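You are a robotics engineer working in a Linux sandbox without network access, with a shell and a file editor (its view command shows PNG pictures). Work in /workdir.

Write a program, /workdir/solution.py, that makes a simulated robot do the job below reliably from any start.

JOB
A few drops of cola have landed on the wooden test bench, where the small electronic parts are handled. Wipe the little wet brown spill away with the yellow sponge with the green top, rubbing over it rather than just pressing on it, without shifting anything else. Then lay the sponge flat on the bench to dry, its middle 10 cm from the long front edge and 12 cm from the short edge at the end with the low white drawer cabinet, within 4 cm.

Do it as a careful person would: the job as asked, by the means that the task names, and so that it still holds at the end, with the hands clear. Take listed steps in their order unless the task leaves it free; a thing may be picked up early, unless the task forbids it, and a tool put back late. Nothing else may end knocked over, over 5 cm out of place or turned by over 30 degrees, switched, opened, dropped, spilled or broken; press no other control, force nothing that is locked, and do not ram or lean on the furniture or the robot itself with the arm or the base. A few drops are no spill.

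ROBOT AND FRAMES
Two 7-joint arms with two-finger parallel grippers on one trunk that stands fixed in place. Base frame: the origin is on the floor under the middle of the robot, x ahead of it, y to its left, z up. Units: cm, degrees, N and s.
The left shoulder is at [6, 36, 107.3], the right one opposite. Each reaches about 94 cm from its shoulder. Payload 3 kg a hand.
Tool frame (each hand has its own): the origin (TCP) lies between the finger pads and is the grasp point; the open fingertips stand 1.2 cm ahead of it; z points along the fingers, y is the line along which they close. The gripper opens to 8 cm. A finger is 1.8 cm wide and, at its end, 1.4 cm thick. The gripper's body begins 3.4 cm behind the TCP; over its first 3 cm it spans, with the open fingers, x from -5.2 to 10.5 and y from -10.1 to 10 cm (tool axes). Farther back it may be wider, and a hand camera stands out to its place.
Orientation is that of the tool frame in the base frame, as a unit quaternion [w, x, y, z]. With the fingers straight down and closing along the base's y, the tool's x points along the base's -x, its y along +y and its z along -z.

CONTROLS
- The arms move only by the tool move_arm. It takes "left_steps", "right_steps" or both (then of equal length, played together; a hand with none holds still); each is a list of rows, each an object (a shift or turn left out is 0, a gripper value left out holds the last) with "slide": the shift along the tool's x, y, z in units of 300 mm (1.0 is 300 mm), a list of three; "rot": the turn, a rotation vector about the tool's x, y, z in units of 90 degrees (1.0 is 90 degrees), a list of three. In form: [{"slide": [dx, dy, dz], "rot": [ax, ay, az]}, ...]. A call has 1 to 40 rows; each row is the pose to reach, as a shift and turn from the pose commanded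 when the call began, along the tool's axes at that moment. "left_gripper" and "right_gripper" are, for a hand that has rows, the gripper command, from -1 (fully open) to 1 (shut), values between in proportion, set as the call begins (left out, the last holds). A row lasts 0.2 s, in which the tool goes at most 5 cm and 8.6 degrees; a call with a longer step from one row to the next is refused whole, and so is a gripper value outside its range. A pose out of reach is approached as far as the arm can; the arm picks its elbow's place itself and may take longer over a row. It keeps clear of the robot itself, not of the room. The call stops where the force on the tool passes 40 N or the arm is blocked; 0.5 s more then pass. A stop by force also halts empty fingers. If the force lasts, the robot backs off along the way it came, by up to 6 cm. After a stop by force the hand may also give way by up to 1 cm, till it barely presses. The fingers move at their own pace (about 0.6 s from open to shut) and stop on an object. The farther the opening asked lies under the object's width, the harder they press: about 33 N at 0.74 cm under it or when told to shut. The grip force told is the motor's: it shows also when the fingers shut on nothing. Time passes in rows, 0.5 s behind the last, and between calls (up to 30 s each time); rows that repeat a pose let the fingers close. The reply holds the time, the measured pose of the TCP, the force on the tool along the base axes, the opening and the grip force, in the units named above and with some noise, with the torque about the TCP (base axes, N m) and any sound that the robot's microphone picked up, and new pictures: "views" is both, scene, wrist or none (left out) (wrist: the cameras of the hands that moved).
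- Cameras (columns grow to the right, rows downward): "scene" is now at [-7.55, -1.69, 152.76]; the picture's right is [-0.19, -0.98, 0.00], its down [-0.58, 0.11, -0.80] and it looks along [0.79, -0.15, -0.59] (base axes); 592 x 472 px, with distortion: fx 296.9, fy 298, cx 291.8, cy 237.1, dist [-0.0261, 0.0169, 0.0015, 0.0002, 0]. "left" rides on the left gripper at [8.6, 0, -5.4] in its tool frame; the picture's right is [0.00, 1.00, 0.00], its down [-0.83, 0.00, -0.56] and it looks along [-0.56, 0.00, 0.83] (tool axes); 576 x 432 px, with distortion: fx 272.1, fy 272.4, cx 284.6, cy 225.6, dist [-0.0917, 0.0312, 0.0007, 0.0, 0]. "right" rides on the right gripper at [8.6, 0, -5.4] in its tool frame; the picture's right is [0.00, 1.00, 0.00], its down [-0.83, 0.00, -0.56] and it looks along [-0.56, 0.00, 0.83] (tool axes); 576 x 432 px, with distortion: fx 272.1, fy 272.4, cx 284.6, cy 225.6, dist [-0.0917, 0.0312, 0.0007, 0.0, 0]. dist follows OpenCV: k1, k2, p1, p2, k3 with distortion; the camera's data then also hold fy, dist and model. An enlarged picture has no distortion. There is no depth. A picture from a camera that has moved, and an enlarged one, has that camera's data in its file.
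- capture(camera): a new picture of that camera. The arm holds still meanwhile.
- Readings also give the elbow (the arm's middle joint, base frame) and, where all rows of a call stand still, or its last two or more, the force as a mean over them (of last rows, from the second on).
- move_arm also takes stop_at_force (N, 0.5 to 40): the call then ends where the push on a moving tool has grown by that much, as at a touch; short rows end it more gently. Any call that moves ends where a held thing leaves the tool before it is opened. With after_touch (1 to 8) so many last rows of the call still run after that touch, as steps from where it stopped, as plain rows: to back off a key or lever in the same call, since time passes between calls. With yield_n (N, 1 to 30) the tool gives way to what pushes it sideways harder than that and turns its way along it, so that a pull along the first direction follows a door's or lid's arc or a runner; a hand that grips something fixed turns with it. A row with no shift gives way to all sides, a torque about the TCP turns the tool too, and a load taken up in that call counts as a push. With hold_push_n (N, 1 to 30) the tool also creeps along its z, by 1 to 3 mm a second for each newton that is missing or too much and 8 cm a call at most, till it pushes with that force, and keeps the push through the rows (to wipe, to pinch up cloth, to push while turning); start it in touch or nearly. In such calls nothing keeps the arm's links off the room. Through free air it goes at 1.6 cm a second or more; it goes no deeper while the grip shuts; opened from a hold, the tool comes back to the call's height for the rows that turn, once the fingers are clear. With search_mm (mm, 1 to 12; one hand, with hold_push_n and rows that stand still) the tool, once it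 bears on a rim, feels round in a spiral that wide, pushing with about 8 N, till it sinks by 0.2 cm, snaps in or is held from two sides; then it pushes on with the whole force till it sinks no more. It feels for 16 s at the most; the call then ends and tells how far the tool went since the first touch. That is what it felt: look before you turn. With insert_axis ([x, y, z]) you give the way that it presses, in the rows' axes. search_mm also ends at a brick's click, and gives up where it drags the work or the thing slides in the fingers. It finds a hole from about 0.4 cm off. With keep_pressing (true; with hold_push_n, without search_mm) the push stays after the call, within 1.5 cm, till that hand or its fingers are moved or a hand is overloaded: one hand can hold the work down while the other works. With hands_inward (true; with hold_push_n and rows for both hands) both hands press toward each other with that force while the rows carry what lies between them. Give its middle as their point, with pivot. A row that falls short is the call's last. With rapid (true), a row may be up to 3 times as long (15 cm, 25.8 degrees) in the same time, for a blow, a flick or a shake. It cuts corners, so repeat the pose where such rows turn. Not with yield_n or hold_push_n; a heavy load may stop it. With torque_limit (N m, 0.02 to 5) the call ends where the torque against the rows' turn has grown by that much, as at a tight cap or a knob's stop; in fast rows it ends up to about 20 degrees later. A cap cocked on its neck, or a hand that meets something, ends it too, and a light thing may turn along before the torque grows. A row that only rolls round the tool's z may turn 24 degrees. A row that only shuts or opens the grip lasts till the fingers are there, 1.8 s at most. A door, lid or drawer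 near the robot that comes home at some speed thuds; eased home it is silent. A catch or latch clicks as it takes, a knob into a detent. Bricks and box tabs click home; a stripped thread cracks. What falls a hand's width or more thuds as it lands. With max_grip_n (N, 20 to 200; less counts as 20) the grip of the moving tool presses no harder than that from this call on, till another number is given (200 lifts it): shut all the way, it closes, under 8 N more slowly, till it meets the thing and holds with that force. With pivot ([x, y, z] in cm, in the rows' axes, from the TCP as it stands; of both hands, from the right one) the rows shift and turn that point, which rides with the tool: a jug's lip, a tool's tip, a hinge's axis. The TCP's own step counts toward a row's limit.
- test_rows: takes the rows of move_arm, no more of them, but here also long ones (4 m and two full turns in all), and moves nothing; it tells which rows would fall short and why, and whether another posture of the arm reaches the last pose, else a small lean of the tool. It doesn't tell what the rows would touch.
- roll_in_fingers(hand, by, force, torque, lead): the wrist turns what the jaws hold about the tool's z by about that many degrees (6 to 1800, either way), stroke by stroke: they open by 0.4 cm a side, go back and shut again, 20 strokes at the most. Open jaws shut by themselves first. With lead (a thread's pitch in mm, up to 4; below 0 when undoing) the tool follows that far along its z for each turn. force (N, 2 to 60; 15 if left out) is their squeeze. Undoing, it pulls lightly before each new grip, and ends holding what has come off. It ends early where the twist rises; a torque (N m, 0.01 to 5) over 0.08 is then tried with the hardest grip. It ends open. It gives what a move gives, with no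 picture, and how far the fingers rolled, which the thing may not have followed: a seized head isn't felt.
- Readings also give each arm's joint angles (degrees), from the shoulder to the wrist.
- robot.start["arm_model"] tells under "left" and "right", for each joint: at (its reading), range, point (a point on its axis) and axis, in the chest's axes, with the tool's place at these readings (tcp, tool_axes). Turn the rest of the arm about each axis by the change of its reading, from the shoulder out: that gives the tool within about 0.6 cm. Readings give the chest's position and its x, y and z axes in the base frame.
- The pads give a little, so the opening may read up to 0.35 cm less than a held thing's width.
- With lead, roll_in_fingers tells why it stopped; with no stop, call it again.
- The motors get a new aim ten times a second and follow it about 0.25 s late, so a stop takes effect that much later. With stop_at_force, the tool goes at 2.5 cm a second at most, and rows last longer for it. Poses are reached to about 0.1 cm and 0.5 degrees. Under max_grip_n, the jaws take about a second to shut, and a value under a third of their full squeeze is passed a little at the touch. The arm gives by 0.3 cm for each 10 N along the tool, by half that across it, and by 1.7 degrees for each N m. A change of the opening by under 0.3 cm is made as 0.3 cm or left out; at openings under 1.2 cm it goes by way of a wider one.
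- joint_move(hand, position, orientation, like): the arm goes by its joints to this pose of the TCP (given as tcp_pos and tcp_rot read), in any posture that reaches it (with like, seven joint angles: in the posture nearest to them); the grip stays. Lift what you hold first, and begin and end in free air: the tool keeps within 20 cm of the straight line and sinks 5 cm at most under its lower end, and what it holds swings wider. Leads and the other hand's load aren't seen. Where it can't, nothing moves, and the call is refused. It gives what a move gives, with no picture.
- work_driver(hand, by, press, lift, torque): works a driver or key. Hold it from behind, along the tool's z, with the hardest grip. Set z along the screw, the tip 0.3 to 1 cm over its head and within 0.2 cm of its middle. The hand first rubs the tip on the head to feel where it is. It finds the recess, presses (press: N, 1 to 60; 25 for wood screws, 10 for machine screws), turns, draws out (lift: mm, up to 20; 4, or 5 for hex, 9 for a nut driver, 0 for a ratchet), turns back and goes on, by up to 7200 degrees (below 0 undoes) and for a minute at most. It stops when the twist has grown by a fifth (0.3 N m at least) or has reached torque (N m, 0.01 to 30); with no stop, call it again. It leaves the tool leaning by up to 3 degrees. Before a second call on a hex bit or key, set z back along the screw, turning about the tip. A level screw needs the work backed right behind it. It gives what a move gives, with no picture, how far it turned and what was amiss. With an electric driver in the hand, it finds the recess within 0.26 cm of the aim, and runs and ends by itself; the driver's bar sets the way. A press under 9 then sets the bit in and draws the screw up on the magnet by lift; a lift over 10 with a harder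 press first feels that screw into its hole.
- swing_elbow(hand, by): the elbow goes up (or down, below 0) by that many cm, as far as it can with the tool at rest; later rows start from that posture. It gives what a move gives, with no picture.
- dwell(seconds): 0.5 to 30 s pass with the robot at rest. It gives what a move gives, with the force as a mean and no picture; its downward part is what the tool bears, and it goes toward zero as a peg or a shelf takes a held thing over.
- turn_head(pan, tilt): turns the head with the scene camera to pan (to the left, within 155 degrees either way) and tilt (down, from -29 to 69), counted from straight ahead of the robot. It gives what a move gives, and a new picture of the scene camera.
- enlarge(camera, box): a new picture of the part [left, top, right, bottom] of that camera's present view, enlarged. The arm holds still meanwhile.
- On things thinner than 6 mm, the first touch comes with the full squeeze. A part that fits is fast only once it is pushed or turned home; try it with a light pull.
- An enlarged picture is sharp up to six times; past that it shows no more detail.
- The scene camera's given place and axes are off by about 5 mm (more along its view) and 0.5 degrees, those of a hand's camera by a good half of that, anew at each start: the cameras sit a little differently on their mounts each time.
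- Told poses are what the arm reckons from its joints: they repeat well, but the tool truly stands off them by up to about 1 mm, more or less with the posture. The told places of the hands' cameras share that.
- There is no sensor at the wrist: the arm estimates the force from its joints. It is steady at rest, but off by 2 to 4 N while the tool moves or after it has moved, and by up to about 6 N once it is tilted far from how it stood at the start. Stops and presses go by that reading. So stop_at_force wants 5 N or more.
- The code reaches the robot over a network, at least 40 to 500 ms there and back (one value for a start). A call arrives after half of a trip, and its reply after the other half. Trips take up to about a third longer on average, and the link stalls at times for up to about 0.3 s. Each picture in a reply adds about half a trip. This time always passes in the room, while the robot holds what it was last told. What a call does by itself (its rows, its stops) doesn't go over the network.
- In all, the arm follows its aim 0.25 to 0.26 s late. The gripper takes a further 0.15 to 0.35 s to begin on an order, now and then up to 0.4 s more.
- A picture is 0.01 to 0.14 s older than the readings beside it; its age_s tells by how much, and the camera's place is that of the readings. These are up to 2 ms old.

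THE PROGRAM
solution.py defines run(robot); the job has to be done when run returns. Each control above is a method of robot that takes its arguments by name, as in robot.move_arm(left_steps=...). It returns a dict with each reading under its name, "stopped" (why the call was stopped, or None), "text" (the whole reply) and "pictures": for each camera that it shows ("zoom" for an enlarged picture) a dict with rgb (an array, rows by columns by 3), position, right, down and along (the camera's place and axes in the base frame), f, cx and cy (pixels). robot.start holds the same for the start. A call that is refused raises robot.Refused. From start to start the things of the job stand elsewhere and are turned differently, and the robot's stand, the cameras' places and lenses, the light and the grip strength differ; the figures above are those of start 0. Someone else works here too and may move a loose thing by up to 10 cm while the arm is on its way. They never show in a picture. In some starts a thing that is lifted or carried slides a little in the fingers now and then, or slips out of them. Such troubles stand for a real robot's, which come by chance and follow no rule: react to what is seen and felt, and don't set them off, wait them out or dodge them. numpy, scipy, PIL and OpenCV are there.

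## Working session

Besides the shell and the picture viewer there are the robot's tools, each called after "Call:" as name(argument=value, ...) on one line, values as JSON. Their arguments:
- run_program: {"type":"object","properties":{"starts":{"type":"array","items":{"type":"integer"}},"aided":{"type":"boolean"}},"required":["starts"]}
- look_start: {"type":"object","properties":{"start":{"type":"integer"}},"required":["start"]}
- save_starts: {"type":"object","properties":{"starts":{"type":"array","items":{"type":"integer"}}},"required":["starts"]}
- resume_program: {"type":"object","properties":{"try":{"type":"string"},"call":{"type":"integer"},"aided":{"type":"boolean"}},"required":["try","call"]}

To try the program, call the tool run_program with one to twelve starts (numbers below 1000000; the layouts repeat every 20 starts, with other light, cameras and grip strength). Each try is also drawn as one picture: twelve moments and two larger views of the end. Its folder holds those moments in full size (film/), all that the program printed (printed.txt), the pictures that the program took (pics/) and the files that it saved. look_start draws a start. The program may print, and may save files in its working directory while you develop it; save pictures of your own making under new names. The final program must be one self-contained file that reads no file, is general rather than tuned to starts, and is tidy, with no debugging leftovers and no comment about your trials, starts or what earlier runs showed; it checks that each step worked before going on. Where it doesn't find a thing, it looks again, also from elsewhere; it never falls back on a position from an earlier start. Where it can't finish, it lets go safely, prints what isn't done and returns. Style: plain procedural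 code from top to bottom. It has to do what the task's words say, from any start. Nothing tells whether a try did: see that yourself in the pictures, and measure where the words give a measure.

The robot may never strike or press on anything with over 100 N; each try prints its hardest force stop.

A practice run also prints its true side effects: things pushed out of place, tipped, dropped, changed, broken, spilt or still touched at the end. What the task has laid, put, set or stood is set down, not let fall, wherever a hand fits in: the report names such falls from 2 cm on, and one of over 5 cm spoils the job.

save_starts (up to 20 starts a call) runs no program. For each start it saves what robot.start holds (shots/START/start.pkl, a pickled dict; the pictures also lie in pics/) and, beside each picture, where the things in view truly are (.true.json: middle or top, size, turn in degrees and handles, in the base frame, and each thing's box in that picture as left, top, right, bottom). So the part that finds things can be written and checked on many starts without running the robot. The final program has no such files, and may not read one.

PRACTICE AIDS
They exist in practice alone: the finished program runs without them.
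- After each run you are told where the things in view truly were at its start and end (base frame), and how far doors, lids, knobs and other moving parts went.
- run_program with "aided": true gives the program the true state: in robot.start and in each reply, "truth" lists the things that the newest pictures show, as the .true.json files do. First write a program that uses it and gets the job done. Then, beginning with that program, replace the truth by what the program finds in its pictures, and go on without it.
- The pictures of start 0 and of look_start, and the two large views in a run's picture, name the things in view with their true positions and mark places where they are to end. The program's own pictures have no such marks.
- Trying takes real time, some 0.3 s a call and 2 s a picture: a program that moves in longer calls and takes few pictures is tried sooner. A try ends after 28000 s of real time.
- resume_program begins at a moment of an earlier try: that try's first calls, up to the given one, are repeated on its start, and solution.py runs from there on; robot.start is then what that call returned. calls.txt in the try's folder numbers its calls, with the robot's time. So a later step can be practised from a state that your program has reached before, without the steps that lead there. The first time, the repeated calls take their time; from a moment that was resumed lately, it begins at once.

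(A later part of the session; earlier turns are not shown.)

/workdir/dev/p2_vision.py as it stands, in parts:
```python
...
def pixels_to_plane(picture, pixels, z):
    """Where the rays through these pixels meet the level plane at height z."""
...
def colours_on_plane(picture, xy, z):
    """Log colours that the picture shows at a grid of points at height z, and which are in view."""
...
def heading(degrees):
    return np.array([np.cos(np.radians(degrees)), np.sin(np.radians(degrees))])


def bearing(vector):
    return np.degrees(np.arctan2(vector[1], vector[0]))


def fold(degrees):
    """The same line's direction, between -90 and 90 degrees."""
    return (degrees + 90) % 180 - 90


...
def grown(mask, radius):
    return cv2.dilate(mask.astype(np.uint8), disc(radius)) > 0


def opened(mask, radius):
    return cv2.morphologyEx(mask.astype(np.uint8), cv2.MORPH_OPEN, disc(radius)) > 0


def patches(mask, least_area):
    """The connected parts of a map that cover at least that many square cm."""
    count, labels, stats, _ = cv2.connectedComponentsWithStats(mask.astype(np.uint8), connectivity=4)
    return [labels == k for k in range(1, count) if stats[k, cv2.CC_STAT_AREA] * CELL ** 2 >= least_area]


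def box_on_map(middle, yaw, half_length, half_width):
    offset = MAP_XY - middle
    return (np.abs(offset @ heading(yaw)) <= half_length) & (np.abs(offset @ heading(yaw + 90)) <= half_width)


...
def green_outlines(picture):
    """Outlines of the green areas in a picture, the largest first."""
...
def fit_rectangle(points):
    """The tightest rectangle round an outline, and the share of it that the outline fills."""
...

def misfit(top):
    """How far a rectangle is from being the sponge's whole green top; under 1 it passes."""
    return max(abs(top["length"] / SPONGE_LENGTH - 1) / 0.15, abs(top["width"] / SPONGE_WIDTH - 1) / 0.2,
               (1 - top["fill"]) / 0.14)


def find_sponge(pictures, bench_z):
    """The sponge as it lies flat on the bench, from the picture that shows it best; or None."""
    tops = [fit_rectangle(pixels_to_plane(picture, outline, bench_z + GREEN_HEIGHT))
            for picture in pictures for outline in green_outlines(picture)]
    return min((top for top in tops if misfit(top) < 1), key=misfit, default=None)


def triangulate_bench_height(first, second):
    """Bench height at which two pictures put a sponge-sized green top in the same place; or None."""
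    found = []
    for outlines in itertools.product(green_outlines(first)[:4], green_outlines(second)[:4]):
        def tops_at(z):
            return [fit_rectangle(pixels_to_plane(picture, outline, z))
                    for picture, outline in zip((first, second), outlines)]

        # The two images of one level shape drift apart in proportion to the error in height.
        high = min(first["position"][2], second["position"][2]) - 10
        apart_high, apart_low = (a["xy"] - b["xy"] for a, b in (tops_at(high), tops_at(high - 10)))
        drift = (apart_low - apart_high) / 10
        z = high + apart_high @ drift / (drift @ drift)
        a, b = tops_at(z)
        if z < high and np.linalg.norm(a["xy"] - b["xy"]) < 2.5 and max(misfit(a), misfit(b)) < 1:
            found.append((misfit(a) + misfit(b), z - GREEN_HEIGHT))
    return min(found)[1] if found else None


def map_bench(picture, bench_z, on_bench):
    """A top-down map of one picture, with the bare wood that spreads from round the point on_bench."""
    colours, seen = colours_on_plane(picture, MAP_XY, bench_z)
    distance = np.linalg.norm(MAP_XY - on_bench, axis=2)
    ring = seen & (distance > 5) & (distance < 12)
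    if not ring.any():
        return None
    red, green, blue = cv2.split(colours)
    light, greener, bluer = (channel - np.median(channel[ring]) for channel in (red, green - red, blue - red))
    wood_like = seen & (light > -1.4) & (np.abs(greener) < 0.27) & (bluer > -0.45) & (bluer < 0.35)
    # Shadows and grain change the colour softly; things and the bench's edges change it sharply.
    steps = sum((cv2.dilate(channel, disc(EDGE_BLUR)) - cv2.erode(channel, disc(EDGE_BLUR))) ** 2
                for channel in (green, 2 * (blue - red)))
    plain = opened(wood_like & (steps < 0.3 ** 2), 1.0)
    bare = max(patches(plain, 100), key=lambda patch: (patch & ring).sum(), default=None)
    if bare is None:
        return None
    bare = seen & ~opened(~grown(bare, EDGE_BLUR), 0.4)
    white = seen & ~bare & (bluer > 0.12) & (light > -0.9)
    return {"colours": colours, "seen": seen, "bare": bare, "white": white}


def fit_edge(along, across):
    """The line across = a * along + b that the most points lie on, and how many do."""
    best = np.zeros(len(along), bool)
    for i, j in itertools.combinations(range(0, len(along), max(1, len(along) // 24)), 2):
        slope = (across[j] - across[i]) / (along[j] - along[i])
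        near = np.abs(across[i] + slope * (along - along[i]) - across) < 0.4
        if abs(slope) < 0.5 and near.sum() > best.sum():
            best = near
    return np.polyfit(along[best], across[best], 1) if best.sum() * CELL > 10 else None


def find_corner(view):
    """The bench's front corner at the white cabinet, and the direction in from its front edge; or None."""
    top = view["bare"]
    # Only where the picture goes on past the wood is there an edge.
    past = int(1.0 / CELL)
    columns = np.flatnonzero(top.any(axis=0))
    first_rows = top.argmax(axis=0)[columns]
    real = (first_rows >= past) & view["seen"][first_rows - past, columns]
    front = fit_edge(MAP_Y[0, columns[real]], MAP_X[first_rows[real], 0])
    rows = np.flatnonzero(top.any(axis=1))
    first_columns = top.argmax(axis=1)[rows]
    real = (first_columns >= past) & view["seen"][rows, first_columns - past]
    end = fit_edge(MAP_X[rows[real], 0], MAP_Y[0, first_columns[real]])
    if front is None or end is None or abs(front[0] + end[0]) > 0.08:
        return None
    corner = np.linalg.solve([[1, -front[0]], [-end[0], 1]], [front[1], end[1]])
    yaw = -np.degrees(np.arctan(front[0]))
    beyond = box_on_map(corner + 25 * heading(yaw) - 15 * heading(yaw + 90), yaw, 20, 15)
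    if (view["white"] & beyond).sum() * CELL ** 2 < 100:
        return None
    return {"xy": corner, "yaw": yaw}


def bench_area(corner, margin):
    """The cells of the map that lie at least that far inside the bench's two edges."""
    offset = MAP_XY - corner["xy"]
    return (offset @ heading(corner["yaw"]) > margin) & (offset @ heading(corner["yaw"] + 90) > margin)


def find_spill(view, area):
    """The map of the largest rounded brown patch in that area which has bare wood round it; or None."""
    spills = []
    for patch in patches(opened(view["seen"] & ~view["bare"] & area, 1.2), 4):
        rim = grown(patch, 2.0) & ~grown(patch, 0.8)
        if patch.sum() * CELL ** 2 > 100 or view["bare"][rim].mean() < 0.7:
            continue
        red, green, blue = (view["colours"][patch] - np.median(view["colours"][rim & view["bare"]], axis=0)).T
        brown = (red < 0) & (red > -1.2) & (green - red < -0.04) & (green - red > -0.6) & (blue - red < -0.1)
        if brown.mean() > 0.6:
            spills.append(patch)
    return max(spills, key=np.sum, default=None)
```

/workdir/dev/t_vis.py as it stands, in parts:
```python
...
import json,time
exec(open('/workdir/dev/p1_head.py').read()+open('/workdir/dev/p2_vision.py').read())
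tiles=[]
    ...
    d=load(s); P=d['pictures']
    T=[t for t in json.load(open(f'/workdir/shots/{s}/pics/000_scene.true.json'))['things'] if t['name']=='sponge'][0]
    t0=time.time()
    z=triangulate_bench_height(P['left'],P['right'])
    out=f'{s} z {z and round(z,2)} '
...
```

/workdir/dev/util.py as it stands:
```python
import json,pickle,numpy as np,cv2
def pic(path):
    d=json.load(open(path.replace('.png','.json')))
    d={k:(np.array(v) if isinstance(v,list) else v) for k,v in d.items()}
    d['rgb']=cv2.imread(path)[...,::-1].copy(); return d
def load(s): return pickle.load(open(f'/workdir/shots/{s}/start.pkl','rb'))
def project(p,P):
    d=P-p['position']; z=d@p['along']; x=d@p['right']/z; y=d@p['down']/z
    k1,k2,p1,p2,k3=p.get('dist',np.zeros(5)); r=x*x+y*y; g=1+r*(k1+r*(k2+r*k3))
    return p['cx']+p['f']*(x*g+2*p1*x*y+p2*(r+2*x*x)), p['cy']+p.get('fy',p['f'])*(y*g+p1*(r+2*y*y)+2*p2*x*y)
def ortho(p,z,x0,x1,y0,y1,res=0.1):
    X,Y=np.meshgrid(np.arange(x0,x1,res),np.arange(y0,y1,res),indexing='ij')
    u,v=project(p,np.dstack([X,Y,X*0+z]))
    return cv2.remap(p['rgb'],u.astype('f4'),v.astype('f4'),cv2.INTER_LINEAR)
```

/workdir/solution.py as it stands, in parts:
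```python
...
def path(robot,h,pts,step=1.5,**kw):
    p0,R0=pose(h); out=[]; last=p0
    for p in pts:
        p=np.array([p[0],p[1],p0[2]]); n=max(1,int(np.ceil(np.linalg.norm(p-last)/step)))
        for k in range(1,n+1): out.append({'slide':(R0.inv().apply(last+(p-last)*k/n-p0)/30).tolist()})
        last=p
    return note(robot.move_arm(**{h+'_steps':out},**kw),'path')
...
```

View /workdir/dev/m.png

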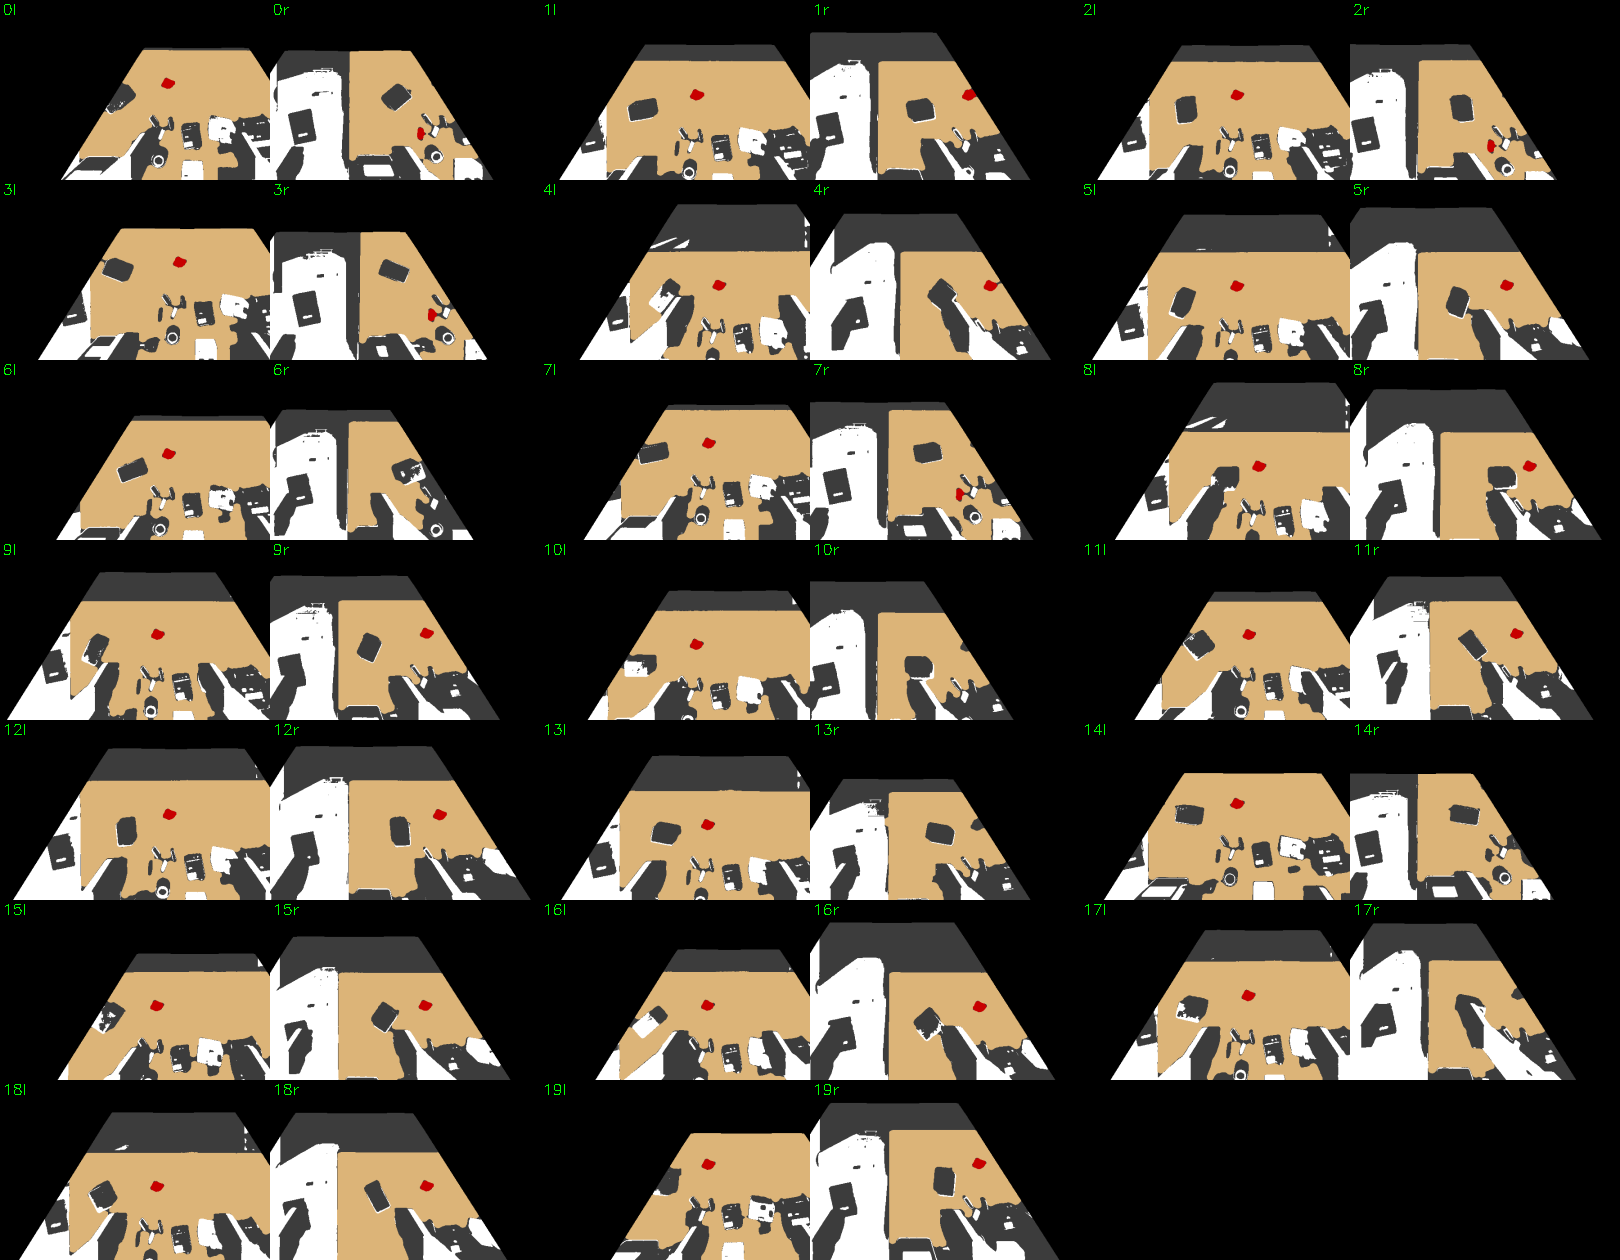

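```bash
cd /workdir; python3 - <<'E'
s=open('dev/p2_vision.py').read()
s=s.replace("(red < 0) & (red > -1.2)","(red < -0.15) & (red > -1.2)").replace("if brown.mean() > 0.6:","if brown.mean() > 0.5:")
a=s.index('def misfit'); b=s.index('def find_sponge')
s=s[:a]+'''def misfit(top):
    """How far a rectangle is from being the sponge's whole green layer; under 1 it passes."""
    return max(abs(top["length"] - SPONGE_LENGTH - GREEN_SIDES) / 1.4,
               abs(top["width"] - SPONGE_WIDTH - GREEN_SIDES) / 1.2,
               (1 - top["fill"]) / 0.14)


'''+s[b:]
s+='''

def stain_left(picture, bench_z, outline, bench_yaw):
    """How much browner than the wood beside it the worst spot within the spill's outline still is.

    Each line of the grain is compared with itself on both sides of the outline.
    """
    middle = MAP_XY[outline].mean(axis=0)
    radius = np.linalg.norm(MAP_XY[outline] - middle, axis=1).max() + 3
    steps = np.arange(-radius, radius, CELL)
    grid = middle + steps[:, None, None] * heading(bench_yaw) + steps[None, :, None] * heading(bench_yaw + 90)
    colours, seen = colours_on_plane(picture, grid, bench_z)
    cells = tuple(np.round((grid - MAP_XY[0, 0]) / CELL).astype(int).transpose(2, 0, 1))
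    inside, margin, flanks = outline[cells], grown(outline, 0.6)[cells], grown(outline, 2.6)[cells]
    if not seen[flanks].all():
        return np.inf
    brownness = colours[..., 0] - colours[..., 2]
    excess = np.zeros(inside.shape, np.float32)
    for row in np.flatnonzero(margin.any(axis=1)):
        wood = flanks[row] & ~margin[row]
        line = np.polyfit(steps[wood], brownness[row, wood], 1)
        excess[row] = (brownness[row] - np.polyval(line, steps)) * margin[row]
    return float(cv2.GaussianBlur(excess, (0, 0), 0.6 / CELL)[inside].max())


def near_end_of_sponge(picture, tcp, yaw):
    """The end of the sponge that faces the hand's camera: distance from the TCP, side offset and width.

    It is measured at the height where the top of a well-gripped sponge lies, so a sponge that
    hangs low or askew shows as too narrow or too short.
    """
    outlines = green_outlines(picture)
    if not outlines:
        return None
    points = pixels_to_plane(picture, outlines[0], tcp[2] + SPONGE_HEIGHT - GRIP_HEIGHT) - tcp[:2]
    towards_camera, sideways = points @ heading(yaw + 180), points @ heading(yaw + 90)
    end = sideways[towards_camera > towards_camera.max() - 2]
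    return towards_camera.max(), (end.max() + end.min()) / 2, end.max() - end.min()
'''
open('dev/p2_vision.py','w').write(s)
E
cat > dev/p1_head.py <<'E'
"""Wipe the cola spill off the bench with the sponge, then lay the sponge down to dry.

Units are cm, degrees and N, in the robot's base frame.
"""
import itertools

import cv2
import numpy as np
from scipy.spatial.transform import Rotation

# The job and its sponge.
FROM_FRONT, FROM_END = 10.0, 12.0
SPONGE_LENGTH, SPONGE_WIDTH, SPONGE_HEIGHT = 9.0, 6.0, 3.2
GREEN_HEIGHT = 2.8    # middle of the green layer
GREEN_SIDES = 0.4     # the layer's sides make its outline look this much larger
CLEAN = 0.035         # a stain fainter than this cannot be told from the grain

# Heights of the TCP over the bench.
FINGERTIP = 1.2
GRIP_HEIGHT = 2.5
CARRY_HEIGHT = 4.8
CLOSE_HEIGHT = 6.8
HOVER_HEIGHT = 15.0
WATCH_HEIGHT = 25.0

# Hands.
SIDE = {"left": 1, "right": -1}
OTHER = {"left": "right", "right": "left"}
FINGERS_DOWN = Rotation.from_quat([0, 1, 0, 0])
OPEN_GAP, GRIP_GAP = 8.0, 4.2
RUB_FORCE = 7.0
ROOM = 6.5            # free radius that the sponge and the open fingers need
PARK = {"left": (42, 42, 106), "right": (42, -42, 106)}
VIEWPOINTS = [{"left": (50, 21, 106), "right": (50, -17, 106)},
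              {"left": (57, 33, 113), "right": (57, -7, 113)},
              {"left": (44, 7, 113), "right": (44, -31, 113)}]

# Top-down maps of the bench: rows run along x, columns along y.
CELL = 0.2
EDGE_BLUR = 0.4
MAP_X, MAP_Y = np.meshgrid(np.arange(25, 105, CELL), np.arange(-60, 60, CELL), indexing="ij")
MAP_XY = np.dstack([MAP_X, MAP_Y])
E
cat > dev/p3_motion.py <<'E'


# ---------------------------------------------------------------- moving the arms

def tool_turn(yaw, pitch=0, roll=0):
    """Fingers down, leaning a little if asked; at yaw 0 they close along y, the camera nearest the robot."""
    return Rotation.from_euler("ZYX", [yaw, pitch, roll], degrees=True) * FINGERS_DOWN


def tool_pose(job, hand):
    w, x, y, z = job["now"][hand + "_tcp_rot"]
    return np.array(job["now"][hand + "_tcp_pos"], float), Rotation.from_quat([x, y, z, w])


def over_bench(job, xy, height):
    return np.array([xy[0], xy[1], job["bench_z"] + height])


def height_of(job, hand):
    return tool_pose(job, hand)[0][2] - job["bench_z"]


def shoulder_of(job, hand):
    point = job["robot"].start["arm_model"][hand]["point"][0]
    return np.array(job["now"]["chest position"]) + np.array(point) @ np.array(job["now"]["chest axes"])


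def spare_reach(job, hand, xy, turn=FINGERS_DOWN):
    """How far the arm is from full stretch with its TCP at gripping height over xy, less a margin."""
    model = job["robot"].start["arm_model"][hand]
    shoulder, elbow, wrist = (np.array(model["point"][k]) for k in (0, 3, 4))
    to_tcp = np.array(model["tcp"]) - wrist
    hand_length = abs(to_tcp @ model["axis"][6])
    wrist_offset = np.sqrt(to_tcp @ to_tcp - hand_length ** 2)
    x, y, z = turn.inv().apply(over_bench(job, xy, GRIP_HEIGHT) - shoulder_of(job, hand))
    needed = np.hypot(np.hypot(x, y) - wrist_offset, z - hand_length)
    return np.linalg.norm(elbow - shoulder) + np.linalg.norm(wrist - elbow) - needed - 1.8


def send(job, **arguments):
    job["now"] = job["robot"].move_arm(**arguments)
    return job["now"]


def way_to(job, hand, position, turn):
    """The shift and the turn that lead to a pose, in the tool's axes."""
    here, turned = tool_pose(job, hand)
    return turned.inv().apply(np.array(position, float) - here), (turned.inv() * turn).as_rotvec(degrees=True)


def move(job, poses, step=4.0, **options):
    """One straight move of each hand in poses to its (position, turn), by step cm a row."""
    ways = {hand: way_to(job, hand, *pose) for hand, pose in poses.items()}
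    rows = max(max(np.linalg.norm(shift) / step, np.linalg.norm(spin) / 7) for shift, spin in ways.values())
    shares = np.linspace(0, 1, int(np.clip(np.ceil(rows), 1, 40)) + 1)[1:]
    steps = {hand + "_steps": [{"slide": (share * shift / 30).tolist(), "rot": (share * spin / 90).tolist()}
                               for share in shares]
             for hand, (shift, spin) in ways.items()}
    return send(job, **steps, **options)


def arrived(job, poses):
    ways = [way_to(job, hand, *pose) for hand, pose in poses.items()]
    return all(np.linalg.norm(shift) < 0.8 and np.linalg.norm(spin) < 3 for shift, spin in ways)


def travel(job, poses, step=4.0, **options):
    """Move empty hands through free air, and make sure that they get there."""
    for _ in range(2):
        reply = move(job, poses, step, **options)
        if arrived(job, poses):
            return reply
    raise RuntimeError(f"an arm did not get where it was sent ({reply['stopped']})")


def move_to_height(job, hand, height, step, **options):
    here, turned = tool_pose(job, hand)
    return move(job, {hand: (over_bench(job, here, height), turned)}, step, **options)


def rise(job, hand):
    if height_of(job, hand) < CLOSE_HEIGHT - 1:
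        move_to_height(job, hand, CLOSE_HEIGHT, 1.2)
    if height_of(job, hand) < HOVER_HEIGHT - 1:
        move_to_height(job, hand, HOVER_HEIGHT, 3.0)


def park(job, hand):
    pose = {hand: (PARK[hand], FINGERS_DOWN)}
    if not arrived(job, pose):
        rise(job, hand)
        travel(job, pose)


def lower_to_touch(job, hand, expected, lowest, step):
    """Lower the hand till it touches, trying again where that comes too early; True if it touched."""
    for _ in range(3):
        before = height_of(job, hand)
        touched = move_to_height(job, hand, lowest, step, stop_at_force=6)["stopped"] is not None
        if not touched or height_of(job, hand) < expected + 0.4 or before - height_of(job, hand) < 0.3:
            break
    return touched


def set_gap(job, hand, gap):
    for _ in range(3):
        send(job, **{hand + "_steps": [{"slide": [0, 0, 0]}] * 4, hand + "_gripper": 1 - gap / 4})
        if abs(job["now"][hand + "_finger_gap"] - gap) < 0.5:
            return


def squeezes(job, hand):
    return job["now"][hand + "_gripper_force"] > 2.5 and job["now"][hand + "_finger_gap"] > GRIP_GAP - 1


# ---------------------------------------------------------------- looking round

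def look_from(job, viewpoint):
    poses = {hand: (position, FINGERS_DOWN) for hand, position in viewpoint.items()}
    pictures = travel(job, poses, views="wrist")["pictures"]
    return [pictures["left"], pictures["right"]]


def clearance(bare):
    return cv2.distanceTransform(bare.astype(np.uint8), cv2.DIST_L2, 5) * CELL


def free_spot(job, wanted, hands):
    """The nearest place to wanted that has room for the sponge and is within reach of these hands."""
    spots = MAP_XY[clearance(job["bare"]) > ROOM]
    for spot in spots[np.argsort(np.linalg.norm(spots - wanted, axis=1))]:
        if all(spare_reach(job, hand, spot) > 0 for hand in hands):
            return spot
    raise RuntimeError("there is no free place on the bench within reach")


def survey(job):
    """Find the bench, its corner, its bare parts, the sponge and the spill, from more places if need be."""
    pictures, bench_z = [], None
    for viewpoint in VIEWPOINTS:
        pictures += look_from(job, viewpoint)
        bench_z = bench_z or triangulate_bench_height(pictures)
        sponge = bench_z and find_sponge(pictures[-2:], bench_z)
        if not sponge:
            continue
        views = [view for view in (map_bench(picture, bench_z, sponge["xy"]) for picture in pictures) if view]
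        corners = [corner for corner in map(find_corner, views) if corner]
        if not corners:
            continue
        corner = max(corners, key=lambda found: found["support"])
        spills = [find_spill(view, bench_area(corner, 1.0)) for view in views]
        spills = [spill for spill in spills if spill is not None]
        if not spills:
            continue
        under_sponge = box_on_map(sponge["xy"], sponge["yaw"], SPONGE_LENGTH / 2 + 4, SPONGE_WIDTH / 2 + 4)
        bare = np.any([view["bare"] for view in views] + [under_sponge], axis=0) & bench_area(corner, 0)
        spill = max(spills, key=np.sum)
        goal = corner["xy"] + FROM_FRONT * heading(corner["yaw"]) + FROM_END * heading(corner["yaw"] + 90)
        job.update(bench_z=bench_z, bench_yaw=corner["yaw"], bare=bare & ~spill, goal=goal,
                   sponge=sponge, spill=spill)
        if np.linalg.norm(free_spot(job, goal, []) - goal) < 1:
            return
    if "goal" not in job:
        raise RuntimeError("the sponge, the bench's corner or the spill was not found")


def middle_ground(job):
    """A free place that both arms reach, between the spill and the sponge's drying place."""
    return free_spot(job, (MAP_XY[job["spill"]].mean(axis=0) + job["goal"]) / 2, list(SIDE))


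def feel_bench(job):
    """Refine the bench's height by a light touch with the fingertips."""
    spot = middle_ground(job)
    if np.linalg.norm(spot - job["sponge"]["xy"]) < 2 * ROOM:
        spot = free_spot(job, job["goal"], [])
    if np.linalg.norm(spot - job["sponge"]["xy"]) < 2 * ROOM:
        spot = free_spot(job, MAP_XY[job["spill"]].mean(axis=0), [])
    hand = max(SIDE, key=lambda hand: spare_reach(job, hand, spot))
    park(job, OTHER[hand])
    travel(job, {hand: (over_bench(job, spot, CLOSE_HEIGHT + 1), tool_turn(job["bench_yaw"]))})
    if not lower_to_touch(job, hand, FINGERTIP + 1.2, FINGERTIP + 1.2, 0.5):
        if lower_to_touch(job, hand, FINGERTIP + 0.6, FINGERTIP - 1.2, 0.12):
            job["bench_z"] += height_of(job, hand) - FINGERTIP
    rise(job, hand)


def search_sponge(job):
    for hand in SIDE:
        rise(job, hand)
    for viewpoint in VIEWPOINTS:
        job["sponge"] = find_sponge(look_from(job, viewpoint), job["bench_z"])
        if job["sponge"]:
            return job["sponge"]
    raise RuntimeError("the sponge is not to be seen lying flat on the bench")


# ---------------------------------------------------------------- handling the sponge

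def plan_grip(job, sponge, wanted_hands):
    """A grip across the sponge's width: upright with a wanted hand if possible, leaning only if need be."""
    grips = []
    for hand, pitch, roll in itertools.product(SIDE, (0, -8, 8, -16, 16), (0, -6, 6)):
        easy_yaw = bearing(sponge["xy"] - shoulder_of(job, hand)[:2]) / 2
        yaw = easy_yaw + fold(sponge["yaw"] - easy_yaw)
        spare = spare_reach(job, hand, sponge["xy"], tool_turn(yaw, pitch, roll))
        if spare > 0:
            cost = (abs(pitch) + 3 * abs(roll), hand not in wanted_hands, -spare)
            grips.append((cost, {"hand": hand, "yaw": yaw, "lean": (pitch, roll)}))
    if not grips:
        raise RuntimeError("the sponge lies out of reach")
    return min(grips, key=lambda entry: entry[0])[1]


def sits_well(job, grip):
    """Whether the hand's camera shows the sponge level and centred between the fingers."""
    picture = job["robot"].capture(camera=grip["hand"])["pictures"][grip["hand"]]
    end = near_end_of_sponge(picture, tool_pose(job, grip["hand"])[0], grip["yaw"])
    if end is None:
        return False
    distance, offset, width = end
    return abs(distance - SPONGE_LENGTH / 2) < 1.3 and abs(offset) < 1.0 and abs(width - SPONGE_WIDTH) < 1.4


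def pick_up(job, wanted_hands):
    """One attempt to take the sponge; it is broken off where the sponge is not where it was seen."""
    sponge = job["sponge"] or search_sponge(job)
    grip = plan_grip(job, sponge, wanted_hands)
    hand = grip["hand"]
    park(job, OTHER[hand])
    rise(job, hand)
    for height, leeway in ((HOVER_HEIGHT, 2.0), (CLOSE_HEIGHT, 1.2)):
        pose = (over_bench(job, sponge["xy"], height), tool_turn(grip["yaw"], *grip["lean"]))
        picture = travel(job, {hand: pose}, views="wrist")["pictures"][hand]
        job["sponge"] = seen = find_sponge([picture], job["bench_z"])
        if not seen or np.linalg.norm(seen["xy"] - sponge["xy"]) > leeway or abs(fold(seen["yaw"] - grip["yaw"])) > 15:
            return
        sponge = seen
        grip["yaw"] += fold(seen["yaw"] - grip["yaw"])

    job["sponge"] = None
    travel(job, {hand: (over_bench(job, sponge["xy"], CLOSE_HEIGHT - 1), tool_turn(grip["yaw"], *grip["lean"]))})
    lower_to_touch(job, hand, GRIP_HEIGHT, GRIP_HEIGHT, 0.4)
    if height_of(job, hand) > GRIP_HEIGHT + 0.6 or not sits_well(job, grip):
        return
    job["grip"] = grip
    set_gap(job, hand, GRIP_GAP)
    lift(job)


def put_down(job):
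    """Set the sponge down below the hand, let go and draw the hand up."""
    grip = job["grip"]
    hand = grip["hand"]
    if squeezes(job, hand):
        lower_to_touch(job, hand, GRIP_HEIGHT, FINGERTIP + 0.4, 0.25)
    set_gap(job, hand, OPEN_GAP)
    job["grip"] = None
    job["sponge"] = {"xy": tool_pose(job, hand)[0][:2], "yaw": grip["yaw"]}
    rise(job, hand)


def keeps_hold(job):
    """True while the sponge is well held; one that has slid or slipped is set down, to be taken anew."""
    if squeezes(job, job["grip"]["hand"]) and sits_well(job, job["grip"]):
        return True
    put_down(job)
    return False


def lift(job):
    if squeezes(job, job["grip"]["hand"]):
        move_to_height(job, job["grip"]["hand"], CARRY_HEIGHT, 0.8)
    return keeps_hold(job)


def carry(job, xy, yaw):
    """Carry the sponge just over the bench to xy; False if it had to be let go on the way."""
    grip = job["grip"]
    hand = grip["hand"]
    park(job, OTHER[hand])
    pose = {hand: (over_bench(job, xy, CARRY_HEIGHT), tool_turn(yaw, *grip["lean"]))}
    for _ in range(3):
        move(job, pose, 2.0)
        grip["yaw"] = bearing(-tool_pose(job, hand)[1].apply([1, 0, 0]))
        if not keeps_hold(job):
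            return False
        if arrived(job, pose):
            return True
    raise RuntimeError("the sponge could not be carried to where it is needed")


def take_sponge(job, hands):
    """Get the sponge into one of these hands, held upright, passing it over by way of the bench if need be."""
    for _ in range(12):
        grip = job["grip"]
        if grip is None:
            pick_up(job, hands)
        elif grip["hand"] in hands and grip["lean"] == (0, 0):
            return
        elif carry(job, middle_ground(job), grip["yaw"]):
            put_down(job)
    raise RuntimeError("no firm hold of the sponge could be had")


# ---------------------------------------------------------------- the job

def watch_spill(job, hand):
    """A picture of the spill's place from the free hand."""
    spot = MAP_XY[job["spill"]].mean(axis=0) + (-4, 23 * SIDE[hand])
    rise(job, hand)
    pose = (over_bench(job, spot, WATCH_HEIGHT), tool_turn(-25 * SIDE[hand]))
    return travel(job, {hand: pose}, views="wrist")["pictures"][hand]


def plan_strokes(job, bare):
    """The hand's yaw and the ends of strokes that run across the whole spill and meet nothing else."""
    points = MAP_XY[job["spill"]]
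    middle = points.mean(axis=0)
    in_the_way = ~bare & ~grown(job["spill"], 1.5)
    plans = []
    for overrun, turn in itertools.product((2.4, 1.0, -1.0), (0, 30, -30, 60, -60)):
        yaw = job["bench_yaw"] + turn
        half_stroke = max(np.abs((points - middle) @ heading(yaw + 90)).max() + overrun, 2.0)
        lane = max(np.abs((points - middle) @ heading(yaw)).max() - SPONGE_LENGTH / 2 + 2, 0.8)
        swept = box_on_map(middle, yaw, lane + SPONGE_LENGTH / 2 + 1, half_stroke + SPONGE_WIDTH / 2 + 1)
        ends = [middle + lane * shift * heading(yaw) + half_stroke * end * heading(yaw + 90)
                for shift, end in ((0, 1), (0, -1), (1, 1), (1, -1), (0, 1), (-1, -1), (-1, 1), (0, -1), (0, 1))]
        plans.append(((swept & in_the_way).sum() * CELL ** 2 // 1, yaw, ends))
    return min(plans, key=lambda plan: plan[0])[1:]


def rub(job, yaw, ends):
    """Rub to and fro between the ends with a steady, light push; True if all strokes were made."""
    hand = job["grip"]["hand"]
    if not carry(job, ends[0], yaw):
        return False
    lower_to_touch(job, hand, GRIP_HEIGHT, FINGERTIP + 0.4, 0.25)
    for first in range(0, len(ends) - 1, 2):
        here, turned = tool_pose(job, hand)
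        points = np.vstack([np.linspace(start, end, int(np.linalg.norm(end - start) / 1.4) + 2)[1:]
                            for start, end in zip([here[:2], ends[first + 1]], ends[first + 1:first + 3])])
        rows = [{"slide": (turned.inv().apply([*(point - here[:2]), 0]) / 30).tolist()} for point in points]
        stopped = send(job, **{hand + "_steps": rows}, hold_push_n=RUB_FORCE)["stopped"]
        # A sponge that has crept up between the fingers would let their tips scrape the bench.
        if stopped or not squeezes(job, hand) or height_of(job, hand) < FINGERTIP + 0.2:
            put_down(job)
            return False
    lift(job)
    return True


def wipe_spill(job):
    """Rub over the spill till the other hand's camera shows it gone; False if a stain stays."""
    middle = MAP_XY[job["spill"]].mean(axis=0)
    hand = max(SIDE, key=lambda hand: spare_reach(job, hand, middle))
    aside = free_spot(job, middle + 20 * SIDE[hand] * heading(job["bench_yaw"] + 90), [hand])
    rubs = 0
    for _ in range(14):
        take_sponge(job, [hand])
        if not carry(job, aside, job["bench_yaw"]):
            continue
        picture = watch_spill(job, OTHER[hand])
        if rubs and stain_left(picture, job["bench_z"], job["spill"], job["bench_yaw"]) < CLEAN:
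            return True
        if rubs == 4:
            break
        view = map_bench(picture, job["bench_z"], middle)
        if view and not rubs:
            outline = find_spill(view, grown(job["spill"], 4))
            if outline is not None and outline.sum() > 0.7 * job["spill"].sum():
                job["spill"] = outline
        rubs += rub(job, *plan_strokes(job, view["bare"] if view else job["bare"]))
    return False


def lay_sponge(job):
    """Lay the sponge at its drying place and see that it lies there; False if it does not."""
    spot = free_spot(job, job["goal"], [])
    hands = [hand for hand in SIDE if spare_reach(job, hand, spot) > 0]
    if not hands:
        raise RuntimeError("the drying place is out of reach")
    for _ in range(10):
        take_sponge(job, hands)
        if carry(job, spot, job["bench_yaw"]):
            put_down(job)
            if np.linalg.norm(search_sponge(job)["xy"] - spot) < 1.8:
                break
    return job["grip"] is None and np.linalg.norm(job["sponge"]["xy"] - job["goal"]) < 3.5


def let_go_safely(job):
    if job["grip"]:
        put_down(job)
    if "bench_z" in job:
        for hand in SIDE:
            rise(job, hand)


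def run(robot):
    job = {"robot": robot, "now": robot.start, "grip": None}
    wiped = laid = False
    try:
        survey(job)
        feel_bench(job)
        wiped = wipe_spill(job)
        laid = lay_sponge(job)
    except (RuntimeError, robot.Refused) as trouble:
        print(f"Stopped: {trouble}")
    try:
        let_go_safely(job)
    except robot.Refused as trouble:
        print(f"Not done: the hands could not be drawn clear: {trouble}")
    if not wiped:
        print("Not done: the spill was not seen to be gone.")
    if not laid:
        print("Not done: the sponge was not seen lying at its drying place.")
    if wiped and laid:
        print("Done: the spill is wiped away and the sponge lies flat at its drying place.")
E
python3 - <<'E'
s=open('/workdir/dev/p2_vision.py').read()
a=s.index('def triangulate_bench_height'); b=s.index('def map_bench')
s=s[:a]+'''def triangulate_bench_height(pictures):
    """The bench height at which two pictures put a sponge-sized green top in the same place; or None."""
    sightings = [(picture, outline) for picture in pictures for outline in green_outlines(picture)[:4]]
    high = min(picture["position"][2] for picture in pictures) - 10
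    found = []
    for pair in itertools.combinations(sightings, 2):
        if np.linalg.norm(pair[0][0]["position"] - pair[1][0]["position"]) < 20:
            continue
        # The two images of one level shape drift apart in proportion to the error in height.
        apart_high, apart_low = (a["xy"] - b["xy"] for a, b in (tops_at(pair, high), tops_at(pair, high - 10)))
        drift = (apart_low - apart_high) / 10
        z = high + apart_high @ drift / (drift @ drift)
        a, b = tops_at(pair, z)
        if z < high and np.linalg.norm(a["xy"] - b["xy"]) < 2.5 and max(misfit(a), misfit(b)) < 1:
            found.append((misfit(a) + misfit(b), z - GREEN_HEIGHT))
    return min(found)[1] if found else None


'''+s[b:]
a=s.index('def find_sponge'); b=s.index('def triangulate_bench_height')
s=s[:a]+'''def tops_at(sightings, z):
    return [fit_rectangle(pixels_to_plane(picture, outline, z)) for picture, outline in sightings]


def find_sponge(pictures, bench_z):
    """The sponge as it lies flat on the bench, from the picture that shows it best; or None."""
    sightings = [(picture, outline) for picture in pictures for outline in green_outlines(picture)]
    return min((top for top in tops_at(sightings, bench_z + GREEN_HEIGHT) if misfit(top) < 1),
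               key=misfit, default=None)


'''+s[b:]
s=s.replace('''    return np.polyfit(along[best], across[best], 1) if best.sum() * CELL > 10 else None''','''    length = best.sum() * CELL
    return (*np.polyfit(along[best], across[best], 1), length) if length > 10 else None''')
s=s.replace('"""The line across = a * along + b that the most points lie on, and how many do."""','"""Slope, offset and length of the straight edge that the most points lie on; or None."""')
s=s.replace('''return {"xy": corner, "yaw": yaw}''','''return {"xy": corner, "yaw": yaw, "support": min(front[2], end[2])}''')
open('/workdir/dev/p2_vision.py','w').write(s)
t=open('/workdir/dev/t_vis.py').read().replace("triangulate_bench_height(P['left'],P['right'])","triangulate_bench_height([P['left'],P['right']])")
open('/workdir/dev/t_vis.py','w').write(t)
E
cat > dev/trace.py <<'E'


def _fmt(v):
    if isinstance(v, dict): return '{' + ' '.join(f'{k}={_fmt(x)}' for k, x in v.items() if k not in ('colours',)) + '}'
    if isinstance(v, np.ndarray): return f'map{v.sum()*CELL**2:.0f}@{MAP_XY[v].mean(0).round(1)}' if v.dtype == bool else str(v.round(2).tolist())
    if isinstance(v, (tuple, list)): return '(' + ' '.join(map(_fmt, v)) + ')'
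    if isinstance(v, (float, np.floating)): return f'{v:.3f}'.rstrip('0')
    return str(v)
def _wrap(name):
    f = globals()[name]
    def g(*a, **k):
        r = f(*a, **k); print('   ', name, '->', _fmt(r)[:200]); return r
    globals()[name] = g
for _n in ('find_sponge', 'triangulate_bench_height', 'find_corner', 'find_spill', 'stain_left', 'near_end_of_sponge', 'plan_grip', 'free_spot', 'keeps_hold', 'rub', 'put_down', 'plan_strokes'): _wrap(_n)
_send = send
def send(job, **k):
    r = _send(job, **k)
    print(r['clock'], *[f"{h[0].upper()} {r[h+'_tcp_pos']} F{r[h+'_wrist_force']} gap {r[h+'_finger_gap']} {r[h+'_gripper_force']} q4 {r[h+'_joint angles'][3]}" for h in SIDE if h + '_steps' in k], {a: b for a, b in k.items() if 'steps' not in a} or '', (r['stopped'] or '')[:90], [l for l in r['text'].split('\n') if 'sound' in l.lower()] or '')
    return r
_feel = feel_bench
def feel_bench(job):
    z = job['bench_z']; _feel(job); print('    BENCH', round(z, 2), round(job['bench_z'], 2), 'GOAL', job['goal'].round(2))
E
cat > dev/build.sh <<'E'
cd /workdir; cat dev/p1_head.py dev/p2_vision.py dev/p3_motion.py "$@" > solution.py; python3 -c "import ast;ast.parse(open('solution.py').read())"
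E
sh dev/build.sh dev/trace.py; python3 dev/t_vis.py $(seq 0 19) | sed -E 's/\| (left|right) [^s]*(corner|spill)/| \2/g' | cut -c1-130
python3 - <<'E'
import sys; sys.path.insert(0,'/workdir/dev')
from util import pic
exec(open('/workdir/dev/p1_head.py').read()+open('/workdir/dev/p2_vision.py').read())
p=pic('/workdir/runs/003_start0/pics/001_right.png'); v=map_bench(p,76,np.array([62,15])); m=find_spill(v,MAP_X>0)
print([round(stain_left(q,76,m,0),3) for q in [p]+[pic(f'/workdir/runs/004_start0/pics/{n}_right.png') for n in ('026','034','042','050')]])
for f,t,y in (('003_start0/pics/006_left',(67.6,-4.9,78.43),-50.4),('003_start0/pics/014_left',(67.57,-4.9,80.76),-50.4),('003_start0/pics/015_left',(62.07,14.97,80.92),0),('004_start0/pics/046_left',(62.07,19.84,77.75),0)):
    print(np.round(near_end_of_sponge(pic(f'/workdir/runs/{f}.png'),np.array(t),y),2))
for n in ('003','004'): print(find_sponge([pic(f'/workdir/runs/003_start0/pics/{n}_left.png')],76))
E
```

```text
0 z None | spill ([62.1, 14.6], 20)| spill None
1 z 76.67 | spill ([67.2, 9.6], 21)| spill ([67.1, 10.6], 22)
2 z 76.19 | spill ([67.2, 9.7], 19)| spill ([89.9, 2.6], 15)
3 z 76.1 | spill ([61.5, 19.7], 19)| spill None
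4 z None | spill ([71.7, 19.5], 19)| spill ([72.0, 20.0], 20)
5 z 76.2 | spill ([72.2, 9.7], 20)| spill ([71.8, 9.6], 20)
6 z 75.65 | spill ([66.7, 14.8], 19)| spill None
7 z 75.66 | spill ([62.0, 14.9], 19)| spill None
8 z None | spill ([72.2, 19.4], 21)| spill ([72.2, 19.7], 20)
9 z 75.73 | spill ([67.0, 9.9], 19)| spill ([66.5, 9.6], 20)
10 z 76.22 | spill ([71.4, 9.4], 19)| spill None
11 z 75.45 | spill ([67.0, 15.0], 18)| spill ([66.6, 13.9], 18)
12 z 76.0 | spill ([66.9, 15.2], 20)| spill ([67.1, 15.4], 21)
13 z 76.01 | spill ([71.5, 14.4], 19)| spill None
14 z 75.89 | spill ([62.2, 9.8], 19)| spill None
15 z 75.91 | spill ([72.0, 9.6], 20)| spill ([71.9, 8.9], 19)
16 z 76.31 | spill ([71.8, 14.3], 18)| spill ([72.4, 15.2], 21)
17 z None | spill ([67.4, 14.7], 20)| spill None
18 z 75.72 | spill ([72.3, 9.7], 19)| spill ([72.1, 9.6], 20)
19 z None | spill ([62.5, 14.7], 20)| spill ([62.1, 15.0], 20)
[0.514, 0.054, 0.018, 0.015, 0.01]
[ 4.99 -0.25  6.4 ]
[ 5.25 -0.21  6.11]
[ 5.26 -0.21  6.09]
[ 4.43 -0.48  7.5 ]
{'xy': array([67.58742523, -5.25731945]), 'yaw': -50.68035125732422, 'length': 9.614900588989258, 'width': 6.553284645080566, 'fill': 0.9703996044997962}
{'xy': array([67.60437775, -5.31964874]), 'yaw': -50.9091911315918, 'length': 9.898062705993652, 'width': 6.619173526763916, 'fill': 0.9657681643560818}
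```

```bash
cd /workdir; python3 - <<'E'
import sys,json; sys.path.insert(0,'/workdir/dev')
from util import pic,load
exec(open('/workdir/dev/p1_head.py').read()+open('/workdir/dev/p2_vision.py').read())
A=[];B=[]
for s in range(20):
    P=load(s)['pictures']; T=[t for t in json.load(open(f'/workdir/shots/{s}/pics/000_scene.true.json'))['things'] if t['name']=='sponge'][0]
    for c in ('left','right'):
        view=map_bench(P[c],76,np.array(T['centre'][:2]))
        for patch in patches(opened(view["seen"] & ~view["bare"], 1.2), 4):
            rim = grown(patch, 2.0) & ~grown(patch, 0.8)
            if patch.sum()*.04>100 or view['bare'][rim].mean()<0.5: continue
            red, green, blue = (view["colours"][patch] - np.median(view["colours"][rim & view["bare"]], axis=0)).T
            if np.median(green-red)>-0.04: continue
            r=fit_rectangle(MAP_XY[patch])
            row=[patch.sum()*.04,view['bare'][rim].mean(),np.median(red),np.median(green-red),np.median(blue-red),r['length']/r['width'],r['width'],clearance(patch).max() if 0 else cv2.distanceTransform(patch.astype('u1'),2,5).max()*.2]
            (A if MAP_XY[patch].mean(0)[0]<75 and MAP_XY[patch].mean(0)[1]>5 else B).append(row)
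np.set_printoptions(precision=2,suppress=True,linewidth=150)
print('area rim red g-r b-r aspect width inradius'); print('spill',len(A)); print(np.min(A,0)); print(np.max(A,0)); print('other'); print(np.array(B))
E
```

```text
area rim red g-r b-r aspect width inradius
spill 34
[ 5.52  0.62 -0.55 -0.27 -0.64  1.03  2.26  1.24]
[22.12  1.   -0.39 -0.15 -0.28  1.25  4.81  2.32]
other
[[14.16  0.98 -0.24 -0.26 -0.61  1.69  3.2   1.6 ]
 [15.28  0.98 -0.28 -0.26 -0.61  1.59  3.4   1.72]
 [16.52  0.93 -0.22 -0.25 -0.61  1.42  3.8   1.84]
 [14.84  0.95 -0.24 -0.26 -0.62  1.53  3.53  1.68]
 [14.48  1.   -0.13 -0.58 -0.62  1.78  3.06  1.6 ]
 [14.96  0.98 -0.3  -0.26 -0.64  1.59  3.4   1.64]]
```

```bash
cd /workdir; python3 - <<'E'
s=open('dev/p2_vision.py').read()
a=s.index('        red, green, blue = (view["colours"][patch]'); b=s.index('            spills.append(patch)')
s=s[:a]+'''        core = ~grown(~patch, 0.8)
        red, green, blue = (view["colours"][core] - np.median(view["colours"][rim & view["bare"]], axis=0)).T
        darker, redder, browner = -red, red - green, red - blue
        brown = ((darker > 0.24) & (darker < 1.1) & (redder > 0.04) & (redder < 0.5)
                 & (browner > 0.1) & (browner < 0.9))
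        if brown.mean() > 0.75:
'''+s[b:]
s=s.replace('largest rounded brown patch','largest evenly brown patch')
open('dev/p2_vision.py','w').write(s)
s=open('dev/p3_motion.py').read()
s=s.replace('''    return abs(distance - SPONGE_LENGTH / 2) < 1.3 and abs(offset) < 1.0 and abs(width - SPONGE_WIDTH) < 1.4''','''    return (abs(distance - SPONGE_LENGTH / 2 - GREEN_SIDES) < 1.4 and abs(offset) < 1.0
            and abs(width - SPONGE_WIDTH - GREEN_SIDES) < 1.4)''')
open('dev/p3_motion.py','w').write(s)
E
sed 's/        if brown.mean() > 0.75:/        print("b%.2f"%brown.mean(),end=" ") if brown.mean()>0.2 else 0\n&/' dev/p2_vision.py > /tmp/p2.py; sed 's#/workdir/dev/p2_vision.py#/tmp/p2.py#' dev/t_vis.py > /tmp/t.py; python3 /tmp/t.py $(seq 0 19) | sed -E 's/\| (left|right) [^s]*(corner|spill)/| \2/g' | cut -c1-130; sh dev/build.sh dev/trace.py
```

```text
b1.00 0 z None | spill ([62.1, 14.6], 20)| spill None
b1.00 b0.99 1 z 76.67 | spill ([67.2, 9.6], 21)| spill ([67.1, 10.6], 22)
b1.00 2 z 76.19 | spill ([67.2, 9.7], 19)| spill None
b1.00 3 z 76.1 | spill ([61.5, 19.7], 19)| spill None
b1.00 b1.00 4 z None | spill ([71.7, 19.5], 19)| spill ([72.0, 20.0], 20)
b1.00 b1.00 5 z 76.2 | spill ([72.2, 9.7], 20)| spill ([71.8, 9.6], 20)
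b1.00 6 z 75.65 | spill ([66.7, 14.8], 19)| spill None
b1.00 7 z 75.66 | spill ([62.0, 14.9], 19)| spill None
b1.00 b1.00 8 z None | spill ([72.2, 19.4], 21)| spill ([72.2, 19.7], 20)
b1.00 b1.00 9 z 75.73 | spill ([67.0, 9.9], 19)| spill ([66.5, 9.6], 20)
b1.00 10 z 76.22 | spill ([71.4, 9.4], 19)| spill None
b1.00 b1.00 11 z 75.45 | spill ([67.0, 15.0], 18)| spill ([66.6, 13.9], 18)
b1.00 b1.00 12 z 76.0 | spill ([66.9, 15.2], 20)| spill ([67.1, 15.4], 21)
b1.00 13 z 76.01 | spill ([71.5, 14.4], 19)| spill None
b1.00 14 z 75.89 | spill ([62.2, 9.8], 19)| spill None
b1.00 b1.00 15 z 75.91 | spill ([72.0, 9.6], 20)| spill ([71.9, 8.9], 19)
b1.00 b1.00 16 z 76.31 | spill ([71.8, 14.3], 18)| spill ([72.4, 15.2], 21)
b1.00 17 z None | spill ([67.4, 14.7], 20)| spill None
b1.00 b1.00 18 z 75.72 | spill ([72.3, 9.7], 19)| spill ([72.1, 9.6], 20)
b1.00 b1.00 19 z None | spill ([62.5, 14.7], 20)| spill ([62.1, 15.0], 20)
```

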